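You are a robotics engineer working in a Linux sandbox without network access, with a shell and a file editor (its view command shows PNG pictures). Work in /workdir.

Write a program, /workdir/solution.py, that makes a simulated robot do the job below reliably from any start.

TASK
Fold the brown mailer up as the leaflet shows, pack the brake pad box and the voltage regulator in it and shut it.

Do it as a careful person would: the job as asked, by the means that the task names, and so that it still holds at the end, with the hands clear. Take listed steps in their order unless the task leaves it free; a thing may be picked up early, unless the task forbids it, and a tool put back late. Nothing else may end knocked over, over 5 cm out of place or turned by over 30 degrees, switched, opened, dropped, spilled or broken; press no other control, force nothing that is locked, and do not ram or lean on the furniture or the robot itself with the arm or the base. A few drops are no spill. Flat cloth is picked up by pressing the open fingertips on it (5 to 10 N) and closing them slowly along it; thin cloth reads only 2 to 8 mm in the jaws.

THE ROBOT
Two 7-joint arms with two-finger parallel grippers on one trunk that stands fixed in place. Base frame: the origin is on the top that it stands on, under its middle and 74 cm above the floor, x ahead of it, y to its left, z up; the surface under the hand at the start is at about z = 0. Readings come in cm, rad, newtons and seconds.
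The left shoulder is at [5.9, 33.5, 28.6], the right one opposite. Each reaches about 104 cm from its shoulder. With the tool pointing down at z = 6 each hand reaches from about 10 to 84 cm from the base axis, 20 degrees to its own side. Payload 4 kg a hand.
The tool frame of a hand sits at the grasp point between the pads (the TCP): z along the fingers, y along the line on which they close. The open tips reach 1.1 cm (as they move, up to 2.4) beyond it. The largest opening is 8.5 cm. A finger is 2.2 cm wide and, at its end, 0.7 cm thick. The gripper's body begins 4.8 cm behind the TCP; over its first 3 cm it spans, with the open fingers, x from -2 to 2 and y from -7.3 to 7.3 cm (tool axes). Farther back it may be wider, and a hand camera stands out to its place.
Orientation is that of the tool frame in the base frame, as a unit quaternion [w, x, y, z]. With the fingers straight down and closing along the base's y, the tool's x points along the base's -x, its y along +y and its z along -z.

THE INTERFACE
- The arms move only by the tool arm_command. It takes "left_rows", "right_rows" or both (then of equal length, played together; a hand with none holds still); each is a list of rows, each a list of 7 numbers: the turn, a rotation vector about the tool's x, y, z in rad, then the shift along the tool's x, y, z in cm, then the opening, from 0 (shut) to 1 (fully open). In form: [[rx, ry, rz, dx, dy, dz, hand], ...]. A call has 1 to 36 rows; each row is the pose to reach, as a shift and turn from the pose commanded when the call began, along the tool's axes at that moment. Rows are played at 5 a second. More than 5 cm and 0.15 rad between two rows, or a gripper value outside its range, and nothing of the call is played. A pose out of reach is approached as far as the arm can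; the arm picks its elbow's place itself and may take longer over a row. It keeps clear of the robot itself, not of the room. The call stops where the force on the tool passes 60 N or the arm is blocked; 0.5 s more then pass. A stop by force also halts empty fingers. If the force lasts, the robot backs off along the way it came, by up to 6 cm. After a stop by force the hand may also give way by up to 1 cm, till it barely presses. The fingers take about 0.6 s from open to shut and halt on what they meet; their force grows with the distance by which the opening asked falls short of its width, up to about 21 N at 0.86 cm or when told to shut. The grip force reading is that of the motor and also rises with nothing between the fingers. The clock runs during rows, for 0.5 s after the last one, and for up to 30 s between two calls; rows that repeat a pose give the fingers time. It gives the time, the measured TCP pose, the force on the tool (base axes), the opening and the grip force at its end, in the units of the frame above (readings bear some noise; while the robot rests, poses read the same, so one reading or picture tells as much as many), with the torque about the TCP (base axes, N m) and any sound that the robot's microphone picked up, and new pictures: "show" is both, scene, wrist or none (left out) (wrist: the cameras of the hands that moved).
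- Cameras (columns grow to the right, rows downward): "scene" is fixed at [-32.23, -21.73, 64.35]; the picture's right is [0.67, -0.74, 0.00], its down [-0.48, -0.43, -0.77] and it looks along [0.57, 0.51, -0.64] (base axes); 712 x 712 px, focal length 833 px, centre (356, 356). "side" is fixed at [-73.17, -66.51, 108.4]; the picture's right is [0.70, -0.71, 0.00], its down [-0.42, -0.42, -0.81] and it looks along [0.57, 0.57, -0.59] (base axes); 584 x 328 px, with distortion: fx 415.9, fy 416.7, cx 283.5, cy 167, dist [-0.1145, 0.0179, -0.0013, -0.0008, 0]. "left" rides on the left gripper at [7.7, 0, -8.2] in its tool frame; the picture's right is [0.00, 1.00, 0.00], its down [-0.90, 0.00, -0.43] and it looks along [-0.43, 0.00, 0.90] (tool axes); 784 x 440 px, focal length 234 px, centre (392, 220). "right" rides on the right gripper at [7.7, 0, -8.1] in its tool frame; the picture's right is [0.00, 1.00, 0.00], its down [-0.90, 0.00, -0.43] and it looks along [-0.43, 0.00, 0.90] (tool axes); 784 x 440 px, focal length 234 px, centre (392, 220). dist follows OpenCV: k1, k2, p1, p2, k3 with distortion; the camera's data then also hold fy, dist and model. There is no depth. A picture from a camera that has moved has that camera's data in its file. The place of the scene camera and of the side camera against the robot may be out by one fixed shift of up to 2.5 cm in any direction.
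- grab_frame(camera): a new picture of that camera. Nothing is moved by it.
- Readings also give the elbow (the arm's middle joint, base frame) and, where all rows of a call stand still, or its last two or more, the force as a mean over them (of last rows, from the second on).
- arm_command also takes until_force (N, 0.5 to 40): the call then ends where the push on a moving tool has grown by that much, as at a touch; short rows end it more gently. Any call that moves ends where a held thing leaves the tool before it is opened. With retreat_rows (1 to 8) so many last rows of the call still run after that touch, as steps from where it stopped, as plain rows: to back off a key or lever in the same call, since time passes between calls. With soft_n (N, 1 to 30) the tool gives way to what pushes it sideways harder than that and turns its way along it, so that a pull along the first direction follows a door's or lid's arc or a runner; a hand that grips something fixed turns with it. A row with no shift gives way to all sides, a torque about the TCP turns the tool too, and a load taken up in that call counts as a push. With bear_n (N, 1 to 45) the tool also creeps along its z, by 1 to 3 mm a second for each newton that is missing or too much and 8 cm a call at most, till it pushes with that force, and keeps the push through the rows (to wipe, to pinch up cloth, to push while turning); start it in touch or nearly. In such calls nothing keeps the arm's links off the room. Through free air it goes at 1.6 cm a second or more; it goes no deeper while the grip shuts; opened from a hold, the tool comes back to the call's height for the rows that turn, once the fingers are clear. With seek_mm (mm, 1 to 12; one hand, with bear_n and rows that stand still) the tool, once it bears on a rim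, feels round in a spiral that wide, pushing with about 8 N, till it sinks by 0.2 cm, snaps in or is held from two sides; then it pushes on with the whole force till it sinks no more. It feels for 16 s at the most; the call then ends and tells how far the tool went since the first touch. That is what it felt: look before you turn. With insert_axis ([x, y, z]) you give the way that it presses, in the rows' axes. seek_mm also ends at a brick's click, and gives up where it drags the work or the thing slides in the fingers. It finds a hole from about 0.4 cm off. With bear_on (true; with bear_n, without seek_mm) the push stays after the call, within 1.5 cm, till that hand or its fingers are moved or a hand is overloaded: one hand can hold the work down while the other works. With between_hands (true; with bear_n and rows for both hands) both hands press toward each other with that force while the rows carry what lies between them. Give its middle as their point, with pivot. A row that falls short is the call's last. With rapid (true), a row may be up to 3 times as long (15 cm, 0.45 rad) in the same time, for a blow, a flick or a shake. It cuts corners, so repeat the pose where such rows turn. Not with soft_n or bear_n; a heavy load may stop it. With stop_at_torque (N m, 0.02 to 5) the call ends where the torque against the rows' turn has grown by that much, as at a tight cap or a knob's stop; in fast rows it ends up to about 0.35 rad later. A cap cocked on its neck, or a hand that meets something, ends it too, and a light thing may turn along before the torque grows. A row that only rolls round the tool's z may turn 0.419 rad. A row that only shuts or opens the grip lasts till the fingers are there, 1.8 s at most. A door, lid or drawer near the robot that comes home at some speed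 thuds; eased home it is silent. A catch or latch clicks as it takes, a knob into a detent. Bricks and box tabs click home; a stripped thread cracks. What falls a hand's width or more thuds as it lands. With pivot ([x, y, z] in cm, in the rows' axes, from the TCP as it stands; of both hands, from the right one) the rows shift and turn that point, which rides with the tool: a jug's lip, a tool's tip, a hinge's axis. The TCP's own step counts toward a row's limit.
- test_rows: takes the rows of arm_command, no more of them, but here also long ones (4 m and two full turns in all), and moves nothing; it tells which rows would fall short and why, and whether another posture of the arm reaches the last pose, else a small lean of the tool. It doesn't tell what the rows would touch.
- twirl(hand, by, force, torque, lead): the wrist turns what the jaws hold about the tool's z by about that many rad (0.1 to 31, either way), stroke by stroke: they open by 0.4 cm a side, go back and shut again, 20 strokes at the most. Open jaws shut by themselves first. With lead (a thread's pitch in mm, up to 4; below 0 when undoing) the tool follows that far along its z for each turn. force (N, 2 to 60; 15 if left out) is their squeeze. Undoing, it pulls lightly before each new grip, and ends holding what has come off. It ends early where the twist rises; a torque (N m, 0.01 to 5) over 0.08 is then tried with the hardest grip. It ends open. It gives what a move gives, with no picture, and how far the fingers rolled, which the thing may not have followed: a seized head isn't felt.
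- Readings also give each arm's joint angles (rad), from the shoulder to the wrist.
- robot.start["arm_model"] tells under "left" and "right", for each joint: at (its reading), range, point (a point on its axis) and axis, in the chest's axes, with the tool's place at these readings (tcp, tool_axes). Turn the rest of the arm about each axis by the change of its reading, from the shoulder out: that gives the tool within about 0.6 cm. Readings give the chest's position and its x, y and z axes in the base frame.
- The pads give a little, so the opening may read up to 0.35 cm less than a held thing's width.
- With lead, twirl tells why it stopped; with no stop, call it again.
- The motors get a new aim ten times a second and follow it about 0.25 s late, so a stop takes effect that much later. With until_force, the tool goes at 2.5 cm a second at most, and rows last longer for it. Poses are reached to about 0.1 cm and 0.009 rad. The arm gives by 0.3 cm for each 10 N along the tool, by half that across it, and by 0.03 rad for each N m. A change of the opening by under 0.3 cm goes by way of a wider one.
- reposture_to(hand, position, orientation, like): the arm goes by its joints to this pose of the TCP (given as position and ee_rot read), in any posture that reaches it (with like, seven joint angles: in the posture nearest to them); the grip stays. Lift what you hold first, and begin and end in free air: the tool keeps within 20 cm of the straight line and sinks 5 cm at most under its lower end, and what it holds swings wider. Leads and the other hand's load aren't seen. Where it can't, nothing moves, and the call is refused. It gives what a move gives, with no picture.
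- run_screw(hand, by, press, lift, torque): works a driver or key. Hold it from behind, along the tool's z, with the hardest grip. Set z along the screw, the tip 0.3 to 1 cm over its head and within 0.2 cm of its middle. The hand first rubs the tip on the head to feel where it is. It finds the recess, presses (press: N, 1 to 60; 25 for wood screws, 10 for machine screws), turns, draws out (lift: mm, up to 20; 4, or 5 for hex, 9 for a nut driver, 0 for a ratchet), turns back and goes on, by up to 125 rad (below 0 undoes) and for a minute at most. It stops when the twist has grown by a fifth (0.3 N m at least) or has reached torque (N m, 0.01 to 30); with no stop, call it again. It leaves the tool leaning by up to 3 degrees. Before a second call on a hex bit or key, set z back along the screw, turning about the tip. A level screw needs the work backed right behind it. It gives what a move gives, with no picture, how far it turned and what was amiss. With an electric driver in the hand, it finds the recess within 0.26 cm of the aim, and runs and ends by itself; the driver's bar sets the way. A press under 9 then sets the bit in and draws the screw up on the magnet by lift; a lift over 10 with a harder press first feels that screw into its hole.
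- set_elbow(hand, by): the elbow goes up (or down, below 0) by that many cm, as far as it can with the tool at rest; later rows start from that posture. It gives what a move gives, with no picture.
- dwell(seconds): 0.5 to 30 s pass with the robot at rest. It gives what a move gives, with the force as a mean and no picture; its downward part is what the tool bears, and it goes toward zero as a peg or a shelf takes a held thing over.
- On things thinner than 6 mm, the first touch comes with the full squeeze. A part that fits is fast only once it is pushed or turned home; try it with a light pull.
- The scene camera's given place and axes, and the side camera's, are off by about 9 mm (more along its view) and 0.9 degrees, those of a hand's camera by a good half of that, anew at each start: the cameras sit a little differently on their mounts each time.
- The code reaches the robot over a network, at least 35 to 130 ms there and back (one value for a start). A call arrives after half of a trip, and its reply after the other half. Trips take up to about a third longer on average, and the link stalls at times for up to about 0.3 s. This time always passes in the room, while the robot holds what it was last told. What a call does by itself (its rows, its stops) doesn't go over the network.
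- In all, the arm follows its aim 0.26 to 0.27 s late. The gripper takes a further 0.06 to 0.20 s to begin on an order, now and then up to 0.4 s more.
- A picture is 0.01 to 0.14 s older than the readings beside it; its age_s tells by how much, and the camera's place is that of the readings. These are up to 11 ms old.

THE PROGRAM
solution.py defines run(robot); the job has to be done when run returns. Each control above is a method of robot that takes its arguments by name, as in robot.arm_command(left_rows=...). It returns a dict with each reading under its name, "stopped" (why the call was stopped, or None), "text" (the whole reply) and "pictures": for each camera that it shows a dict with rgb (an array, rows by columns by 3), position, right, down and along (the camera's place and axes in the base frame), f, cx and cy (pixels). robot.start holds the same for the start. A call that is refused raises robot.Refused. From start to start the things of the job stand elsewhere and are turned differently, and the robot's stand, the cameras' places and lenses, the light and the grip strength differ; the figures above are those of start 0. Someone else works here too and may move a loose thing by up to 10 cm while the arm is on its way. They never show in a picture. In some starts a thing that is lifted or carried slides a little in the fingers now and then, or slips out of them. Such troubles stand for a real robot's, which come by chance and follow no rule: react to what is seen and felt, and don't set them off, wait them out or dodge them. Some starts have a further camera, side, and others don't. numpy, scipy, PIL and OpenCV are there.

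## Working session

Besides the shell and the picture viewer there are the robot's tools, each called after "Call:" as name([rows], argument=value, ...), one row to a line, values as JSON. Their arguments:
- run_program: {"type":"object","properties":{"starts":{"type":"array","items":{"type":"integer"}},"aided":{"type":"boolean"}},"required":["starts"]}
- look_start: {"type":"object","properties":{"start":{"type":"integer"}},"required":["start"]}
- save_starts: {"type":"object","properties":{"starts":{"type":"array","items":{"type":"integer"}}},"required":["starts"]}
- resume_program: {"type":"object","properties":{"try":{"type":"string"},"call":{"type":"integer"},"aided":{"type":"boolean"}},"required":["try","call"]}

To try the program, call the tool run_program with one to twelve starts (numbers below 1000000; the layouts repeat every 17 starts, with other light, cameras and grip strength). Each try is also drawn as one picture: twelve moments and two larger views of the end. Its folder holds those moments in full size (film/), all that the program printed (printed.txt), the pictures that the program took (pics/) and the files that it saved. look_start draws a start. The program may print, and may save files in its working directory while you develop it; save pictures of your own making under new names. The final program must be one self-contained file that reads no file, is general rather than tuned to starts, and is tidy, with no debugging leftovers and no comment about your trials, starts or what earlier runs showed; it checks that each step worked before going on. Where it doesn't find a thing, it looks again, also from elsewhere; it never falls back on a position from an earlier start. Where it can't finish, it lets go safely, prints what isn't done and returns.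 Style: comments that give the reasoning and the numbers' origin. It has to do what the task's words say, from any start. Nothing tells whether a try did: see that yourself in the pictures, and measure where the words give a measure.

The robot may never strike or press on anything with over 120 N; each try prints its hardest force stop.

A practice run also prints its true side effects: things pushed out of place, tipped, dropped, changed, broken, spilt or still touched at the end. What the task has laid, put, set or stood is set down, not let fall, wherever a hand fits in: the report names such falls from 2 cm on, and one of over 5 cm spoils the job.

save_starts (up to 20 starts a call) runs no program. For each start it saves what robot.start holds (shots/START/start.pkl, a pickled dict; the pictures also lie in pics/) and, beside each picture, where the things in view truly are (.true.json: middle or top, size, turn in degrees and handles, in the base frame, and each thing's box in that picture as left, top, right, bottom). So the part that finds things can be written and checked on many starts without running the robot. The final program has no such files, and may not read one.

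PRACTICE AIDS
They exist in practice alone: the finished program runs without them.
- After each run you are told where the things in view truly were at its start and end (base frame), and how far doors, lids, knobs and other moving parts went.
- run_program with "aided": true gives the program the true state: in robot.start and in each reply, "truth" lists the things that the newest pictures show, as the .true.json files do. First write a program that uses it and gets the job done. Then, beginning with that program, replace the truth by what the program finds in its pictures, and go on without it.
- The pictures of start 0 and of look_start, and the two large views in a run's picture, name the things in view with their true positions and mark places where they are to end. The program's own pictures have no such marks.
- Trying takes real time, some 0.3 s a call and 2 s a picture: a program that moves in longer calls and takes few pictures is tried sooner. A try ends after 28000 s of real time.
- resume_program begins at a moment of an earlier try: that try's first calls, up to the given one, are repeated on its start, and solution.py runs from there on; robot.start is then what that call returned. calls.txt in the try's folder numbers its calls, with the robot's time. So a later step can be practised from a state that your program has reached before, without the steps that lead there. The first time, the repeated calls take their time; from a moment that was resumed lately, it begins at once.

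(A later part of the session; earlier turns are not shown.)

```bash
cd /workdir/dev; cut -c1-280 ../runs/064_start87/log.txt | awk '/SURVEY/{print} /^STEP.*pack the brake/{p=1} p' | awk '{print} /^PRINT/{n++; if(n==2) exit}'; cat places.py
```

```text
  SURVEY 0.97 (16.3 53.8 5) [0.05, 0.05, 0.01] stands (43.4 43.9 -2) (32.6 -22.0 0) places (20.0 36.5 50) (32.3 35.5 5) (35.3 30.5 5) (32.3 34.5 -5) (33.3 33.5 -10) (30.5 27.0 -10) (32.5 27.0 -10) (32.5 21.0 -10) 1 (30.2 28.9 278)>(50.3 9.5 0)r (29.6 73.1 155)>(31.3 3.5 5)r
STEP 426 pack the brake pad box 1087.9 2130
  427 lift:328 L [34 38.6 3.5] err[-0.1 0.12 -1.22] w0.00   | box 33.3 33.4 -10
  428 park:355 L [34.2 65.8 31.8] err[0.22 -0.15 -0.23] w0.00   | 
  429 park:355 R [33.1 8.1 32.1] w4.50   | 
  431 travel:396 R [27 29.1 10.8] err[-0.29 0.07 -0.04] w4.50   | 
  434 LOOK q[0.74] 33.4 33.5 -11  ERR 0.08 0.14 -0.34 
  435 approach:1465 R [27.4 29.3 10.9] w4.50   | 
  436 pinch:1499 R [27.7 29.4 5.9] err[0.34 0.01 0.03] w0.27   | box 33.7 33.3 -11
  437 slide_to:1536 R [26.4 22.7 5.9] w0.27   | box 32.3 26.7 -10
  438 let_go:1504 R [26.5 22.7 8.9] w4.00   | box 32.4 26.7 -10
  439 park:355 R [33 7.7 32.2] err[0 -0.26 0.19] w4.00   | 
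  442 LOOK q[0.94] 32.4 26.9 -10  ERR -0.01 0.23 -0.55 
  443 park:355 R [33 8.2 31.9] w8.50   | 
  445 travel:396 R [50.3 9.6 11.6] err[0.01 0.09 -0.2 ] w8.50   | 
  446 ITEM 50.4 9.5 180 ERR [-0.18  0.1 ] 0.0
  447 pick:1339 R [50.5 9.6 9.7] w6.67   | 
  448 pick:1340 R [50.4 9.6 4.7] w6.67   | 
  449 BELOW True 0.58 [0.12 0.  ] true [-0.18  0.1 ]
  450 pick:1344 R [50.4 9.6 2.7] w6.67   | 
  451 pick:1348 R [50.4 9.6 2.8] w4.82   | 
  452 SEAT -0.12 true 0.21
  453 carry:1373 R [27.8 6.5 12.7] err[-0.08 0.17 -0.11] w4.82   | box 29.8 27.3 -28 L=-15 brake [28.2  7.1 10.9] 170.0
  454 pack:1427 R [33 28.6 12.8] w4.82   | box 31.7 45.5 -10 brake [33.3 29.3 11. ] 170.0
  457 LOOK q[0.02, 0.39] 32.8 45.1 -2  ERR 1.07 -0.38 21.72 
  458 SEAT -0.12 true 0.16
  459 pack:1432 R [33.2 45.8 11.7] err[0.02 -1.28 -0.14] w4.82  right hand out of reach, approached as far as the arm can: row 5 (row 5: joint 4 at its end (1 is at the shoulder); short by 1.5 cm and 0.017 rad) | box 31.0 54.4 8 brake [33.4 46.5  9.8] 177.0
  460 pack:1433 R [33.1 46 9.9] err[-0.06 -1.09 6.13] w4.82 touch  |  brake [33.3 46.7  8.1] 178.0
PRINT Trying to pack the brake pad box: the brake pad box does not go in
  461 carry:1373 R [50 9.2 3.8] err[-0.43 -0.29 -0.22] w4.82   | box 31.0 54.4 7 brake [50.1  9.2  1.4] 179.0
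  462 set_down:1378 R [50 9.3 3.4] err[-0.42 -0.24 1.46] w4.82 touch  | 
  463 let_go:1504 R [50 9.3 6.3] w6.82   |  brake [50.2  9.3  0.9] 179.0
  464 park:355 R [32.9 8 31.9] w6.82   | 
  465 park:355 R [32.9 8 31.9] w8.50   | 
  467 travel:396 R [28 22.2 19.9] err[-0.02 0.22 -0.09] w8.50   | box 31.0 54.4 8
  468 views_from:1191 R [28 22.2 20 ] err[-0.04 0.24 -0.04] w8.50   | 
  470 park:355 R [33.1 8 31.9] w8.50   | box 31.0 54.4 7
  471 park:355 L [33.9 66 31.9] w8.50   | 
  473 travel:396 L [35.9 62 19.9] w8.50   | box 28.6 53.0 12 tilt 10 B=87 L=-19 T=2
  474 views_from:1191 L [36 62.1 20 ] w8.50   | 
  476 park:355 L [34.2 66 32 ] w8.50   | box 28.4 53.0 12
  477 LOOK q[0.08, 0.37] 29.2 53.0 16  ERR 0.85 0.02 -1.10 
  477 LOOK q[0.4, 0.4] 29.3 53.0 16  ERR 0.91 0.01 -1.14 
  478 park:355 R [33.1 8 31.9] w4.52   | 
  480 travel:396 R [28.7 30.4 27.1] err[2.91 -15.91 16.21] w4.52  right hand out of reach, approached as far as the arm can: row 6 (row 6: joint 4 at its end (1 is at the shoulder); short by 0.3 cm and 0.0 rad) | 
PRINT Trying to pack the brake pad box: the right arm does not reach its pose


# ---------------------------------------------------------------------------------------------------------------
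# Choosing where on the table to work.

Choice = namedtuple("Choice", "cost place index")


@dataclass
class Stage:
    """A part of the job that is done at one place: the outlines that lie on the table, and the hands' widest poses."""
    outlines: list
    left: list = ()
    right: list = ()
    drawback: float = 0  # against another way of doing it, in cm of detour


def lying(*raised):
    """The outlines of the panels but for those with one of these words in their names."""
    return [panel.corners for name, panel in PANELS.items() if not any(word in name for word in raised)]


def oblong(start, end, half_width):
    return np.array([(start, -half_width, 0), (end, -half_width, 0), (end, half_width, 0), (start, half_width, 0)])


CATCHING = [Stage(lying(), [TUCK_FLAP.edge(0, 3)], [hold, hold.lifted()], 4 * k) for k, hold in enumerate(LID_HOLDS)]
ITEM = oblong(-4.3, 4.3, 2.4)
BACK_UP = lying("tuck", "lid", "wing", "back")
# The strip in which the fingers work on the side flaps, with their own width beyond each end.
FLAP_STRIP = oblong(0.5, 4.5, HALF_Y + SIDE_FLAP + 2 * FINGER)
BOX = [oblong(-HALF_X - CARD, HALF_X + CARD, HALF_Y + CARD)]
FRONT = Stage(BACK_UP, [FLOOR_HOLD["left"][0]],
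              [FRONT_FLAP.edge(0, 1, yaw=0), FRONT_FLAP.hover().lifted(), wall_grip(-5.5).lifted()])
SHUTTING = Stage(BOX, lid_work(1)[::4],
                 [tuck_from_side(-1, 62, gap=5.5).back(8), tuck_from_side(-1).back(8),
                  *lid_work(-1)[::4], FORK_WIDE.lifted(), *CLOSING[5::9]])


def lifting_stage(dodge):
    return Stage(lying("tuck"), [tuck_from_above(TUCK_FLAP, *a) for a in ((0, 0, 70), (74, 74, 100))],
                 [lifting_hold(20, dodge)])


def doubling_stage(dodge):
    """While no hand holds its floor, the blank creeps up to 3.5 cm toward the robot."""
    return Stage(BACK_UP + [outline - 3.5 * EX for outline in BACK_UP],
                 [tuck_from_above(TUCK_FLAP, *a, 104 - 10 * dodge) for a in ((132, 132), (162, 111))],
                 [lifting_hold(33, dodge), presser(128, dodge), presser(184, dodge)], 16 * dodge)


def side_stage(hand, poses):
    work = {hand: poses, OTHER[hand]: [FLOOR_HOLD[OTHER[hand]][0]]}
    return Stage(lying("tuck", "lid", "wing", "back", "front"), work["left"] + [INNER_HOLD[0]],
                 work["right"] + [wall_grip(-5.5).lifted()])


def ear_stage(hand, steep=False):
    back, front = ear_paths(SIDE[hand], 1, -29), ear_paths(SIDE[hand], -1, -29, steep)
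    return side_stage(hand, back[0][:3] + front[0][:3] + front[2][-1:])


def rolling_stage(hand):
    flap = SIDE_FLAPS[hand]
    return side_stage(hand, [flap.edge(0, 1), flap.edge(2, 0, 50, roll=20, yaw=0), *rising_path(flap)[::3],
                             *(astride(SIDE[hand], *a) for a in ROLL[3::4])])


def packing_stage(hand, side, width):
    pose = packing_pose(side, width)
    return Stage(BOX, **{hand: [pose, pose.moved(14 * EZ)]}, drawback=25 * (hand == "left"))


def waiting_stage(hands):
    """An item lies there with room for the open fingers on both sides."""
    return Stage([oblong(-5, 5, 3.3)], **{hand: [item_grip(OPEN), item_grip(OPEN).lifted(14)] for hand in hands})


def shortfall(margin, needed, wanted):
    """What a lack of margin costs, in cm of detour."""
    return 20 * np.maximum(0, needed - margin) + 4 * np.maximum(0, wanted - margin)


class Site:
    """The surroundings: a map of what lies on the table, and the room that the hands have above it."""
    CELL, VOXEL = 0.25, 2.0
    CORNER = vec(-16, -60, 0)

    def __init__(self, views, stands, own, arms):
        """`own` has the outlines of the job's own things, which don't count as clutter."""
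        self.arms = arms
        xs, ys = (self.CORNER[0], 74), (self.CORNER[1], 100)
        self.taken = clutter(views, grid(xs, ys, self.CELL, CARD))
        self.taken = self.taken * (1 - self.paint(own, 1.5))
        # The floor is grey too, so the table is trusted no farther to the left than things are seen to lie on it.
        self.beyond = oblong(*xs, 20) + (np.vstack(own)[:, 1].max() + 21) * EY
        points = np.stack([grid(xs, ys, self.VOXEL, z) for z in np.arange(0, 60, self.VOXEL)], 2)
        # The robot stops its hands about 2 cm short of its own body.
        self.room = np.min([np.linalg.norm(points - ball[:3], axis=-1) - ball[3] - 2 for ball in TRUNK], 0)
        for stand in stands:
            # A stand-up card is 42 cm wide, 19 deep and 27 high, and leans back by 28 degrees.
            x, y, z = np.moveaxis(stand.local(points), -1, 0)
            self.room = np.minimum(self.room, np.max([z * sin(28) - (x - 1) * cos(28), abs(y) - 22, z - 27], 0))
            self.taken = np.maximum(self.taken, self.paint([stand(oblong(0, 20, 21))], 0.5))

    def paint(self, outlines, border=0, about=None):
        """The outlines, widened by `border`, as a map of the table or of so many cells `about` the origin."""
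        image = np.zeros((2 * about + 1,) * 2 if about else self.taken.shape, np.float32)
        for outline in outlines:
            cells = outline / self.CELL + (about or -self.CORNER / self.CELL)
            cells = [np.int32(np.round(cells[:, 1::-1]))]
            cv2.fillPoly(image, cells, 1)
            cv2.polylines(image, cells, True, 1, int(2 * border / self.CELL))
        return image

    def clearance(self, poses, shifts=np.zeros((1, 3))):
        """The least room, for each of the shifts, between a hand at these poses and what stands around."""
        balls = np.vstack([hand_balls(pose) for pose in poses])
        cells = (balls[:, :3] + shifts[:, None] - self.CORNER) / self.VOXEL
        return (ndimage.map_coordinates(self.room, cells.T, order=1, mode="nearest").T - balls[:, 3]).min(1)

    def carry_way(self, start, end):
        """From one pose to another with an item, swerving toward the robot where a stand is in the way."""
        def room(poses):
            # The item reaches 3 cm beyond the fingers.
            return self.clearance(poses, 3 * EX[None])[0]

        line, enough = between(start, [end]), min(2, room([start, end])) - 0.5
        ways = [[start, end]] + [[start, line[len(line) // 2].moved(-by * EX), end] for by in (4, 8, 12)]
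        return max(ways, key=lambda poses: min(enough, room(between(start, poses, 2))))

    def item_spot(self, wish, hands, beside, track=(), span=12, swing=0):
        """The best place for an item. Clutter would be under the fingers; a flap on its track would only nudge it."""
        taken = 3 * (self.taken + self.paint([*beside, self.beyond], 1)) + 0.3 * self.paint(track)
        return self.best_place(wish, [waiting_stage(hands)], taken + 0.2 * self.paint(track, 2), span, swing)

    def best_place(self, wish, stages, taken=None, span=30, swing=70):
        """The place nearest to `wish`, within `span` cm sideways and `swing` degrees, where one of the stages lies
        on bare table, within reach and with room for the hands. Gives it with its cost and that stage's index."""
        moves = grid((max(-span, round(5 - wish.x)), 52 - wish.x), (-span, span + 1), 1, 0).reshape(-1, 3)
        spots, taken = wish.o + moves, self.taken if taken is None else taken
        best = Choice(np.inf, wish, 0)
        for (index, stage), angle in product(enumerate(stages), sorted(range(-swing, swing + 1, 5), key=abs)):
            turned = Place(0, 0, wish.yaw + angle)
            shape = sum(self.paint(turned(stage.outlines), border, 120) for border in (0, 0.75))
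            covered = sample(mean_under(taken, shape), (spots - self.CORNER)[:, 1::-1] / self.CELL) * self.CELL ** 2
            # In cm of detour, moving at all counts 16, a degree 0.4, and a square cm of clutter 5, or twice that
            # if it lies under the outline itself.
            cost = np.linalg.norm(moves, axis=1) + 16 * (moves.any(1) | (angle != 0)) + 0.4 * abs(angle)
            cost += 5 * covered + stage.drawback
            for hand in HANDS:
                cost += 2 * shortfall(self.arms[hand].reach(turned(getattr(stage, hand)), spots), 0.7, 1.5)
            hopeful = cost < min(best.cost, cost.min() + 60)
            if hopeful.any():
                room = self.clearance(turned([*stage.left, *stage.right]), spots[hopeful])
                cost = cost[hopeful] + shortfall(room, 0, 1.5)
                if cost.min() < best.cost:
                    best = Choice(cost.min(), Place(*spots[hopeful][cost.argmin(), :2], turned.yaw), index)
        return best
```

```bash
cd /workdir/dev; for s in 2 19 36 53 70 87 104; do grep -h SURVEY ../runs/06[1-4]_start$s/log.txt 2>/dev/null | cut -c50-; done; for s in 15 32 49 66 83; do for f in ../runs/0[56]*_start$s/log.txt; do echo $f; awk '/^STEP.*set the voltage/{p=1} p' $f | grep travel | head -2 | cut -c1-100; done; done; sed -n 1,110p sight.py; sed -n 110,235p core.py
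```

```text
ands (43.8 42.1 -1) (33.2 -21.8 0) places (20.0 36.5 50) (32.3 34.5 5) (35.3 31.5 5) (33.3 34.5 -10) (31.3 34.5 0) (33.3 32.5 -10) (30.5 27.0 -10) 1 (30.5 28.5 278)>(50.3 9.5 0)r (29.6 72.9 155)>(41.6 70.9 155)l
tands (43.8 43.3 -1) (33.0 -20.8 0) places (21.0 39.5 55) (32.3 34.5 5) (35.3 30.5 5) (32.3 34.5 -10) (35.3 30.5 10) (33.3 31.5 -10) (29.5 28.0 -15) (30.5 36.0 -15) 1 (30.1 31.1 279)>(51.3 10.5 0)r (29.6 73.1 155)>(40.6 71.1 155)l
tands (43.6 42.1 -1) (33.0 -20.8 0) places (20.0 38.5 60) (33.3 35.5 0) (36.3 29.5 0) (32.3 35.5 -10) (34.3 33.5 10) (33.3 32.5 -10) (29.5 28.0 -15) (30.5 36.0 -15) 1 (30.0 31.1 278)>(50.3 10.5 0)r (29.5 72.9 155)>(41.5 70.9 155)l
tands (43.9 43.5 -1) (33.2 -21.2 0) places (20.0 36.5 50) (32.3 35.5 5) (36.3 29.5 5) (33.3 34.5 -10) (31.3 34.5 0) (33.3 32.5 -10) (30.5 27.0 -10) (30.5 29.0 -10) 1 (30.4 28.8 278)>(51.3 9.5 0)r (29.5 72.9 155)>(40.5 70.9 155)l
tands (43.9 43.5 -1) (33.0 -21.0 0) places (21.0 39.5 55) (33.3 35.5 0) (36.3 29.5 0) (30.3 34.5 0) (33.3 32.5 -10) (29.5 28.0 -15) (30.5 36.0 -15) 1 (30.0 31.1 278)>(49.3 10.5 0)r (29.8 72.9 155)>(40.8 70.9 155)l
nds (43.8 43.5 -1) (33.2 -20.8 0) places (20.0 36.5 50) (32.3 35.5 5) (36.3 29.5 5) (30.3 35.5 0) (33.3 32.5 -10) (28.5 29.0 -15) 1 (30.4 28.9 278)>(51.3 10.5 0)r (29.6 73.1 155)>(40.6 71.1 155)l
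ands (43.4 43.9 -2) (32.6 -22.0 0) places (20.0 36.5 50) (32.3 35.5 5) (35.3 30.5 5) (32.3 34.5 -5) (33.3 33.5 -10) (30.5 27.0 -10) (32.5 27.0 -10) (32.5 21.0 -10) 1 (30.2 28.9 278)>(50.3 9.5 0)r (29.6 73.1 155)>(31.3 3.5 5)r
ands (43.4 43.9 -2) (32.6 -22.0 0) places (20.0 36.5 50) (32.3 35.5 5) (35.3 30.5 5) (32.3 34.5 -5) (33.3 33.5 -10) (30.5 27.0 -10) (32.5 27.0 -10) (32.5 21.0 -10) 1 (30.2 28.9 278)>(50.3 9.5 0)r (29.6 73.1 155)>(31.3 3.5 5)r
ands (43.4 43.7 -1) (32.8 -22.2 0) places (20.0 38.5 60) (32.3 35.5 5) (35.3 31.5 5) (32.3 33.5 -5) (33.3 32.5 -10) (30.5 27.0 -10) (34.5 35.0 -10) 1 (30.2 31.1 279)>(50.3 8.5 0)r (29.6 72.9 156)>(39.6 70.9 156)l
../runs/050_start15/log.txt
  32 travel:313 L [20.1 42 11.7] w8.50   | 
  49 travel:313 R [21.9 1 20 ] w8.50  stops so far: 2, the hardest at 62 N | 
../runs/052_start15/log.txt
  32 travel:318 L [20.1 42.2 11.8] w8.50   | 
  44 travel:318 R [23.8 17.8 9.9] w8.50   | 
../runs/057_start32/log.txt
  37 travel:353 R [30.1 -35 34 ] w8.50   | 
  39 travel:353 L [20.3 41.9 11.8] w8.50   | 
../runs/061_start49/log.txt
  37 travel:391 R [30.2 -35 34 ] w8.50   | 
  39 travel:391 L [20 40.6 11.7] err[-0.26 0.13 -0.06] w8.50   | 
../runs/062_start66/log.txt
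  39 travel:391 R [29.9 -34.9 34.1] w8.49   | 
  41 travel:391 L [20.2 40.7 11.7] err[-0.04 -0.23 -0.07] w8.50   | 
../runs/064_start83/log.txt
  39 travel:396 R [30 -35 34.1] w8.50   | 
  41 travel:396 L [20.7 40 17.6] err[-0 -0.01 5.83] w8.50  left hand out of reach, approached as far


# ---------------------------------------------------------------------------------------------------------------
# The mailer. Its own frame has the origin under the middle of its floor, x toward the lid and y to the left.
# All sizes are measured on the flat blank, in cm.

CARD = 0.3                         # its thickness
MID = CARD / 2                     # the height of the creases' axes
HALF_X, HALF_Y = 5.15, 8.82        # the floor
WALL, LID, TUCK = 6.3, 9.96, 5.65  # the panels' lengths from their creases
EAR_Y, WING_Y = 8.48, 7.7          # the creases of the small flaps on the walls (ears) and on the lid (wings)
SIDE_FLAP = 12.98                  # outer wall, wall top and inner wall together
SIDE = {"left": 1, "right": -1}


def cut_pattern():
    """The panels as (name, parent, outline). The crease to the parent runs from the last corner to the first."""
    def whole(half):
        return [(x, -y) for x, y in half] + half[::-1]

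    def across(half):
        return half + [(-x, y) for x, y in half[::-1]]

    top, rim = HALF_X + WALL, HALF_X + WALL + LID
    ear = [(11.2, EAR_Y), (11.1, 10.7), (9.65, 13.18), (5.45, 13.18), (5.45, EAR_Y)]
    wing = [(20.75, WING_Y), (18.85, 13.04), (16, 13.04), (14.2, 11.8), (12.7, 10.25), (12, 8.9), (11.75, WING_Y)]
    panels = [("floor", None, whole([(-HALF_X, HALF_Y), (HALF_X, HALF_Y)])),
              ("front wall", "floor", whole([(-HALF_X, EAR_Y), (-top, EAR_Y), (-top, 1.1), (-10.5, 0.5)])),
              ("back wall", "floor", whole([(HALF_X, EAR_Y), (top, EAR_Y)])),
              ("lid", "back wall", whole([(top, WING_Y), (rim, WING_Y)])),
              ("tuck", "lid", whole([(rim, 7.2), (25.35, 7.2), (26.45, 6.6), (rim + TUCK, 5.45)]))]
    for name, side in SIDE.items():
        for part, parent, outline in (("front ear", "front wall", [(-x, y) for x, y in ear]),
                                      ("back ear", "back wall", ear),
                                      ("outer wall", "floor", across([(5.3, HALF_Y), (5.3, 15.12)])),
                                      ("wall top", name + " outer wall", across([(4.85, 15.12), (4.85, 15.8)])),
                                      ("inner wall", name + " wall top", across([(4.85, 15.8), (4.55, 21.8)])),
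                                      ("wing", "lid", wing)):
            panels.append((f"{name} {part}", parent, [(x, side * y) for x, y in outline]))
    return panels


class Panel:
    """One rigid piece of the blank, with points along its outline and the outward direction at each."""

    def __init__(self, parent, outline, all_outlines):
        self.parent = parent
        self.corners = np.array([(x, y, MID) for x, y in outline])
        middle = self.corners.mean(0)
        ends = np.roll(self.corners, -1, 0)
        winding = np.sign(np.cross(self.corners - middle, ends - middle)[:, 2].sum())
        self.axis = winding * unit(self.corners[0] - self.corners[-1])
        samples = [(a + t * (b - a), winding * np.cross(unit(b - a), EZ)) for a, b in zip(self.corners, ends)
                   for t in np.linspace(0, 1, int(np.linalg.norm(b - a) / 0.6) + 2)[1:-1]]
        self.rim, self.outward = map(np.array, zip(*samples))
        self.crease = np.array([any(cv2.pointPolygonTest(np.float32(o), (x, y), False) > 0 for o in all_outlines)
                                for x, y, _ in self.rim + 0.02 * self.outward])
        self.within = (self.rim + 0.3 * (middle - self.rim))[::4]


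PANELS = {name: Panel(parent, outline, [p[2] for p in cut_pattern()]) for name, parent, outline in cut_pattern()}
CREASES = list(PANELS)[1:]


def panel_frames(state):
    """Where each panel is, as (turn, shift) from the flat blank. `state` has x, y, yaw and an angle per crease."""
    frames = {"floor": (turn(EZ, state["yaw"]), vec(state["x"], state["y"], 0))}
    for name, panel in PANELS.items():
        if panel.parent:
            R, t = frames[panel.parent]
            turned = R @ turn(panel.axis, state[name])
            frames[name] = turned, t + (R - turned) @ panel.corners[0]
    return frames


# ---------------------------------------------------------------------------------------------------------------
# Seeing.

ITEM_HEIGHT = 1.8  # of both the brake pad box and the voltage regulator
PITCH = 0.125      # of the grid on which they are sought: six cells to each of the regulator's fins


def ramp(a, low, high):
    return np.clip((a - low) / (high - low), 0, 1)


def sample(image, pixels):
    """The image at pixels (..., 2), zero outside it."""
    return ndimage.map_coordinates(image, [pixels[..., 1], pixels[..., 0]], order=1)


class Camera:
    """What is learnt about a camera: how it is off its stated place (shift, turn), and the table's colour in it."""

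    def __init__(self, shift, twist):
        self.doubt = np.repeat([shift, twist], 3)
        self.error = np.zeros(6)
        self.table = None


class View:
    """One picture, with the colours taken relative to the grey table so that the camera's cast drops out."""

    def __init__(self, picture, camera, balls):
        self.camera, self.f = camera, picture["f"]
        self.centre = vec(picture["cx"], picture["cy"]) - 0.5
        self.eye = np.array(picture["position"], float)
        self.axes = np.array([picture[k] for k in ("right", "down", "along")], float)
        rgb = np.asarray(picture["rgb"], np.float32) + 4
        self.open = np.ones(rgb.shape[:2], np.float32)
            return Pose(self.o + self.R @ a.p, self.R @ a.R, a.gap)
        if isinstance(a, (list, tuple)):
            return [self(b) for b in a]
        return self.o + np.asarray(a, float) @ self.R.T

    def local(self, a):
        if isinstance(a, Pose):
            return Pose(self.R.T @ (a.p - self.o), self.R.T @ a.R, a.gap)
        return (np.asarray(a, float) - self.o) @ self.R

    def distance(self, other):
        """A degree counts as 0.2 cm, its arc at the mailer's corners."""
        return np.linalg.norm(self.o - other.o) + 0.2 * abs(self.yaw - other.yaw)

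    def towards(self, other, share):
        return Place(*(self.o + share * (other.o - self.o))[:2], self.yaw + share * (other.yaw - self.yaw))


def between(start, poses, step=4.0, twist=0.14):
    """The way through the poses in rows of at most `step` cm and `twist` rad, which also sets the speed."""
    out = []
    for end in poses:
        v = rotvec(start.R.T @ end.R)
        n = int(np.ceil(max(1, np.linalg.norm(end.p - start.p) / step, np.linalg.norm(v) / twist,
                            abs(end.gap - start.gap) / min(2.5, 2 * step))))
        for t in np.arange(1, n + 1) / n:
            out.append(Pose(start.p + t * (end.p - start.p), start.R @ Rot.from_rotvec(t * v).as_matrix(),
                            start.gap + t * (end.gap - start.gap)))
        start = end
    return out


class Arm:
    """An arm's kinematics, to choose beforehand a posture in which no joint comes to its end during a move."""

    def __init__(self, model, chest):
        self.at, self.limits = np.array(model["at"]), np.array(model["range"])
        self.points = np.array(model["point"]) + chest
        self.axes = np.array([unit(a) for a in model["axis"]])
        self.tcp = np.array(model["tcp"]) + chest
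        self.tool = Rot.from_matrix(np.array(model["tool_axes"]).T).as_matrix()
        self.K = np.array([np.cross(np.eye(3), a) for a in self.axes])

    def reach(self, poses, shifts=np.zeros((1, 3))):
        """For each of the shifts, how far the wrist stays within 24.5 to 73 cm of the shoulder, the elbow's range."""
        spans = cdist(self.points[1] - shifts, np.reshape([pose.back(WRIST).p for pose in poses], (-1, 3)))
        return np.minimum(spans - 24.5, 73 - spans).min(1, initial=20)

    def forward(self, q):
        """For rows of seven joint angles: the TCP, the tool's axes, and each joint's point and axis."""
        n = len(q)
        R, t = np.tile(np.eye(3), (n, 1, 1)), np.zeros((n, 3))
        points, axes = np.empty((n, 7, 3)), np.empty((n, 7, 3))
        for j, K in enumerate(self.K):
            points[:, j], axes[:, j] = R @ self.points[j] + t, R @ self.axes[j]
            a = (q[:, j] - self.at[j])[:, None, None]
            R = R @ (np.eye(3) + np.sin(a) * K + (1 - np.cos(a)) * (K @ K))
            t = points[:, j] - R @ self.points[j]
        return R @ self.tcp + t, R @ self.tool, points, axes

    def solve(self, q, p, R, rounds):
        """Damped least squares toward a pose, with 30 cm counting as 1 rad. The spare freedom keeps the joints
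        0.4 rad off their ends and the elbow up. Gives the joint angles and what they still miss."""
        lo, hi = self.limits.T
        for _ in range(rounds):
            at, axes_now, points, axes = self.forward(q)
            miss = np.hstack([(p - at) / 30, rotvec(R @ axes_now.transpose(0, 2, 1))])
            J = np.concatenate([np.cross(axes, at[:, None] - points) / 30, axes], 2).transpose(0, 2, 1)
            inverse = J.transpose(0, 2, 1) @ np.linalg.inv(J @ J.transpose(0, 2, 1) + 1e-4 * np.eye(6))
            wish = 0.3 * (np.maximum(0, lo + 0.4 - q) - np.maximum(0, q - hi + 0.4))
            wish[:, 2] -= 0.05 * q[:, 2]
            dq = (inverse @ (miss[..., None] - J @ wish[..., None]))[..., 0] + wish
            q = np.clip(q + dq / np.maximum(1, np.abs(dq).max(1, keepdims=True) / 0.4), lo, hi)
        return q, np.linalg.norm(miss, axis=1)

    def postures(self, poses, q=None):
        """Joint paths along the poses, from `q` or several windings of the wrist, with their room to the limits."""
        path = [poses[0]] + between(poses[0], poses[1:], 3.0, 0.15)
        if q is None:
            w = path[0].back(WRIST).p - self.points[1]
            q1 = np.arctan2(w[1], w[0]) * self.axes[0, 2]
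            q = [[q1, 0.5, 0, 1.9, a, b, c] for a in (-1.8, 0, 1.8) for b in (-0.7, 0.7) for c in (-2.2, 0, 2.2)]
            q, miss = self.solve(np.array(q), path[0].p, path[0].R, 40)
        track, room = [], np.full(len(q), 1.0)
        for pose in path:
            q, miss = self.solve(q, pose.p, pose.R, 4)
            # The elbow's angle is the same in every posture, so it needs less of a margin.
            gap = np.minimum(q - self.limits[:, 0], self.limits[:, 1] - q) * [1, 1, 1, 3, 1, 1, 1]
            room = np.minimum(room, gap.min(1) - 20 * miss)
            track.append(q)
        return np.array(track).transpose(1, 0, 2), room


def chain(a, b, radius, n):
    """Balls (x, y, z, r) along a line."""
    return np.column_stack([np.linspace(a, b, n), np.full(n, radius)])


def hand_balls(pose):
    """The fingers with their links, the cameras, the palm and the wrist as balls, sized from the pictures."""
    half, tip = pose.gap / 2, tip_length(pose.gap)
    knuckle = (5.4 + 0.26 * half, -6 - 0.26 * half)
    quarter = np.vstack([chain((0.7, half + 0.4, tip - 0.4), (0.7, half + 0.8, tip - 3.4), 0.42, 6),
                         chain((0.7, half + 2.3, tip - 4), (0.7, *knuckle), 0.85, 6),
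                         chain((1.2, half + 0.8, tip - 4.8), (1.2, 1.3, -7.5), 0.75, 5),
                         chain((0.7, *knuckle), (0.7, 3.2, -8), 0.85, 3)])
    balls = np.vstack([quarter * [x, y, 1, 1] for x in (1, -1) for y in (1, -1)]
                      + [chain((6, -3, -15.4), (6, 3, -15.4), 2.0, 4), chain((-4, 0, -8.8), (-4, 0, -11.2), 1.6, 3),
                         chain((4, 0, -11.5), (8.6, 0, -9.4), 1.9, 3), chain((0, 0, -11), (0, 0, -27), 3.9, 8),
                         chain((0, -2, -6.8), (0, 2, -6.8), 2.3, 3), [(0, 0, -WRIST, 4.7)]])
    return np.column_stack([balls[:, :3] @ pose.R.T + pose.p, balls[:, 3]])


# The robot's fixed parts: the arms' feet and shoulders, and the mast with its foot and bracket.
TRUNK = np.vstack([chain((6, 33.3, 2), (6, 33.3, 29), 4.7, 12), chain((6, -33.3, 2), (6, -33.3, 29), 4.7, 12),
                   chain((6, 33.3, 26), (6, 33.3, 34), 6.8, 3), chain((6, -33.3, 26), (6, -33.3, 34), 6.8, 3),
                   chain((0, 0, 3), (0, 0, 9), 5.5, 3), chain((-8, 0, 14), (3.5, 0, 14), 3.5, 6),
                   chain((-3, 0, 16), (-17, 0, 75), 2.6, 40)])


class Trouble(Exception):
    """A step did not go as planned."""


def require(condition, otherwise):
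    if not condition:
```

```bash
cd /workdir/dev; grep -n "choose(\|carry_way\|fetching_hand" *.py | grep -v "_v[12]"; cat t6.py; cat mock.py | head -70
```

```text
mock.py:76:print(F(J.box),{k:F(v) for k,v in J.places.items()},*[F(i.place)+J.fetching_hand(i)[0]+F(i.spot)+i.hand[0] for i in J.items])
places.py:122:    def carry_way(self, start, end):
steps.py:138:                spot = self.site.item_spot(wish, {item.hand, self.fetching_hand(item)}, beside, track, 20, 45)
steps.py:143:    def choose(self, hand, routes):
steps.py:155:    def fetching_hand(self, item):
steps.py:191:            carry = self.site.carry_way(low.lifted(rest[0].p[2]), rest[0])
steps.py:200:            grip, rest = options[self.choose(hand, [route(*option) for option in options])]
steps.py:237:        route = routes[self.choose(hand, routes)]
steps.py:245:        there = self.site.carry_way(self.bot.aim[hand].lifted(route[0].p[2]), route[0])
steps.py:266:        hand = self.fetching_hand(item)
t6.py:23:    print(s,F(J.box),F(c),k,'|',*dict.fromkeys(map(F,J.places.values())),J.dodge,*[F(i.place)+J.fetching_hand(i)[0]+F(i.spot)+i.hand[0] for i in J.items],*J.costs)
exec(open('/workdir/dev/vt.py').read())
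import types
F=lambda P:f'({P.x:.0f} {P.y:.0f} {P.yaw:.0f})'
def job(f):
    d,V=rd(f); s=int(f.split('start')[1].split('/')[0])
    J=Job(types.SimpleNamespace(start=pickle.load(open(f'/workdir/shots/{s%17}/start.pkl','rb'))))
    J.state=dict.fromkeys(CREASES,0.); J.state.update({k:d['truth'][k] for k in('x','y','yaw')}); lf=find_stand(V[3:9],J.box.y)[1]; ch=find_stand(V[6:7],J.box.y-72)[1]; V=V[9:]+V[3:9]
    if 'errors' in d:
        for v,e in zip(V,d['errors']): v.camera.error=e
    else:
        cams=[V[0].camera,V[1].camera,V[-1].camera]
        for k,v in enumerate(V): v.camera=cams[0 if k==0 else 2 if k>=len(V)-2 else 1]
        fit_outline(V,J.state,{'x':.1,'y':.1,'yaw':.2},cams)
    for i in J.items: q=d['things'][i.name]; i.place=Place(*q['centre'][:2],q['yaw'])
    J.stands=[lf,ch]; J.site=J.bot.site=Site(V,J.stands,J.box(lying())+[i.place(ITEM) for i in J.items],J.bot.arm)
    pp=J.site.item_spot; J.costs=[]
    def p2(*a): o=pp(*a); J.costs.append('%.0f'%o[0]); return o
    J.site.item_spot=p2
    J.plan(); return s,J
if __name__=='__main__':
  for f in sorted(sum([glob.glob(f'/workdir/runs/{r}/survey*.pkl') for r in sys.argv[1:]],[])):
    s,J=job(f); _,c,k=J.site.best_place(J.box,CATCHING,swing=20)
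    print(s,F(J.box),F(c),k,'|',*dict.fromkeys(map(F,J.places.values())),J.dodge,*[F(i.place)+J.fetching_hand(i)[0]+F(i.spot)+i.hand[0] for i in J.items],*J.costs)
"""Offline dry run: python3 mock.py RUN : IK room and clearances."""
__name__='x'; exec(open('/workdir/dev/t6.py').read()); import inspect
def hand(g):
    S=[]; t=tip_length(g)
    def seg(n,a,b,r,k):
        for p in np.linspace(a,b,k): S.append((n,p[0],p[1],-p[2],r))
    for s in (1,-1):
        for x in (-.7,.7):
            seg('finger',(x,s*(g/2+.4),-t+.4),(x,s*(g/2+.8),-t+3.4),.42,5)
            seg('link',(x,s*(g/2+2.3),-t+4),(x,s*(5.4+.13*g),6+.13*g),.85,5)
            seg('link',(1.7*x,s*(g/2+.8),-t+4.8),(1.7*x,s*1.3,7.5),.75,4)
            seg('link',(x,s*(5.4+.13*g),6+.13*g),(x,s*3.2,8),.85,3)
        seg('vision',(5,s*3,15.4),(6.7,s*3.1,15.4),1.5,2); seg('vision',(5,s,15.4),(6.7,s,15.4),1.5,2)
        seg('block',(-4.3,s*.9,8.6),(-4.3,s*.9,11.4),1.15,3)
    seg('camera',(8.6,0,9.4),(8.6,0,9.4),1.9,1); seg('camera',(4,0,11.5),(7,0,10.3),.9,3)
    seg('body',(0,0,11),(0,0,27),3.9,7)
    return [s[0] for s in S],np.array([s[1:] for s in S])
class Mock:
    class Refused(Exception): pass
    def __init__(s,n,stands=()):
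        s.start=pickle.load(open(f'/workdir/shots/{n}/start.pkl','rb')); s.stands=stands; st=s.start
        s.arm={h:Arm(st['arm_model'][h],st['chest position']) for h in ('left','right')}
        s.q={h:np.array(st[h+'_joint angles']) for h in s.arm}; s.p={}; s.t=0; s.calls=0
        for h in s.arm:
            w,x,y,z=st[h+'_ee_rot']; s.p[h]=Pose(st[h+'_position'],Rot.from_quat([x,y,z,w]).as_matrix(),8.5)
        F=[('mastfoot',(0,0,z),5.5) for z in (3,6,9)]+[('bracket',(x,0,14),3.5) for x in (-8,-4,0,3.5)]+[('mast',p,2.6) for p in np.linspace((-3,0,16),(-17,0,75),20)]
        F+=[('base',(6,y,z),4.7) for y in (33.3,-33.3) for z in range(2,30,3)]
        s.fn=[f[0] for f in F]; s.F=np.array([[*f[1],f[2]] for f in F]); s.worst={}; s.held={}
    def body(s,h):
        n,S=hand(s.p[h].gap); S[:,:3]=S[:,:3]@s.p[h].R.T+s.p[h].p
        P=s.arm[h].forward(s.q[h][None])[2][0]
        A=np.c_[np.linspace(P[5],P[3],8),np.full(8,4.8)]
        return n+['forearm']*8,np.vstack([S,A])
    def note(s,k,d,lim,txt=''):
        if d<lim and d<s.worst.get(k,(99,))[0]: s.worst[k]=(d,txt)
    def check(s,moved):
        B={h:s.body(h) for h in s.arm}
        (a,A),(b,C)=B['left'],B['right']
        D=cdist(A[:,:3],C[:,:3])-A[:,3:]-C[:,3]; i,j=np.unravel_index(D.argmin(),D.shape); s.note('hands',D[i,j],1.5,a[i]+'/'+b[j])
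        for h in moved:
            n,A=B[h]; k=np.array([x!='finger' for x in n]); at=str(s.p[h].p.round())
            z=np.where(k,A[:,2]-A[:,3],9); s.note(h+' table',z.min(),1.3,n[z.argmin()]+at)
            for S in s.stands:
                x,y,z=S.local(A[:,:3]).T; d=np.max([z*.469-(x-.5)*.883,abs(y)-21,z-27],0)-A[:,3]; s.note(h+' stand',d.min(),.5,n[d.argmin()]+at)
            d=np.where(A[:,2]-A[:,3]<26.5,40-(A[:,0]+(A[:,3]-A[:,2]*.469)/.883),9); s.note(h+' NEED',d.min(),float(__import__("os").environ.get("NEED",-99)),n[d.argmin()]+str(A[d.argmin(),:3].round()))
            d=66-A[:,0]-A[:,3]; s.note(h+' wall',d.min(),1,n[d.argmin()]+at)
            D=cdist(A[:,:3],s.F[:,:3])-A[:,3:]-s.F[:,3]; i,j=np.unravel_index(D.argmin(),D.shape); s.note(h+' robot',D[i,j],2,n[i]+'/'+s.fn[j]+at)
    def reply(s,stopped=None):
        s.calls+=1
        if s.worst:
            st=[f'{f.function}:{f.lineno}' for f in inspect.stack() if f.filename in('steps.py','core.py') and f.function not in('move','move_both','shift','play')]
            print(s.calls,'<'.join(st[:3]),'|','; '.join(f'{k} {v[0]:.2f} {v[1]}' for k,v in s.worst.items())); s.worst={}
        r=dict(s.start,stopped=stopped,time=round(s.t,1),text='')
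        for h in s.arm:
            x,y,z,w=Rot.from_matrix(s.p[h].R).as_quat()
            r.update({h+'_position':s.p[h].p.tolist(),h+'_ee_rot':[w,x,y,z],h+'_gripper_width':max(s.held.get(h,.27),s.p[h].gap),h+'_joint angles':s.q[h].tolist(),h+'_ft_force':[0,0,0]})
        return r
    def arm_command(s,left_rows=None,right_rows=None,until_force=None,bear_n=None,**o):
        rows={h:r for h,r in (('left',left_rows),('right',right_rows)) if r}; a=dict(s.p); n=len(next(iter(rows.values())))
        for i in range(n):
            for h,R in rows.items():
                r=R[i]; p=s.p[h]=Pose(a[h].p+a[h].R@r[3:6],a[h].R@Rot.from_rotvec(r[:3]).as_matrix(),r[6]*8.5)
                q,miss=s.arm[h].solve(s.q[h][None],p.p,p.R,4); s.q[h]=q[0]; L=s.arm[h].limits
                s.note(h+' IK',(np.minimum(q[0]-L[:,0],L[:,1]-q[0])*[1,1,1,3,1,1,1]).min()-20*miss[0],.12,str(q[0].round(1))+str(p.p.round()))
            s.check(rows); s.t+=.2
        s.t+=.7
        return s.reply()
    def reposture_to(s,hand,position,orientation,like):
        w,x,y,z=orientation; s.p[hand]=Pose(position,Rot.from_quat([x,y,z,w]).as_matrix(),s.p[hand].gap); s.q[hand]=np.array(like); s.check([hand]); s.t+=5
        return s.reply()
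```

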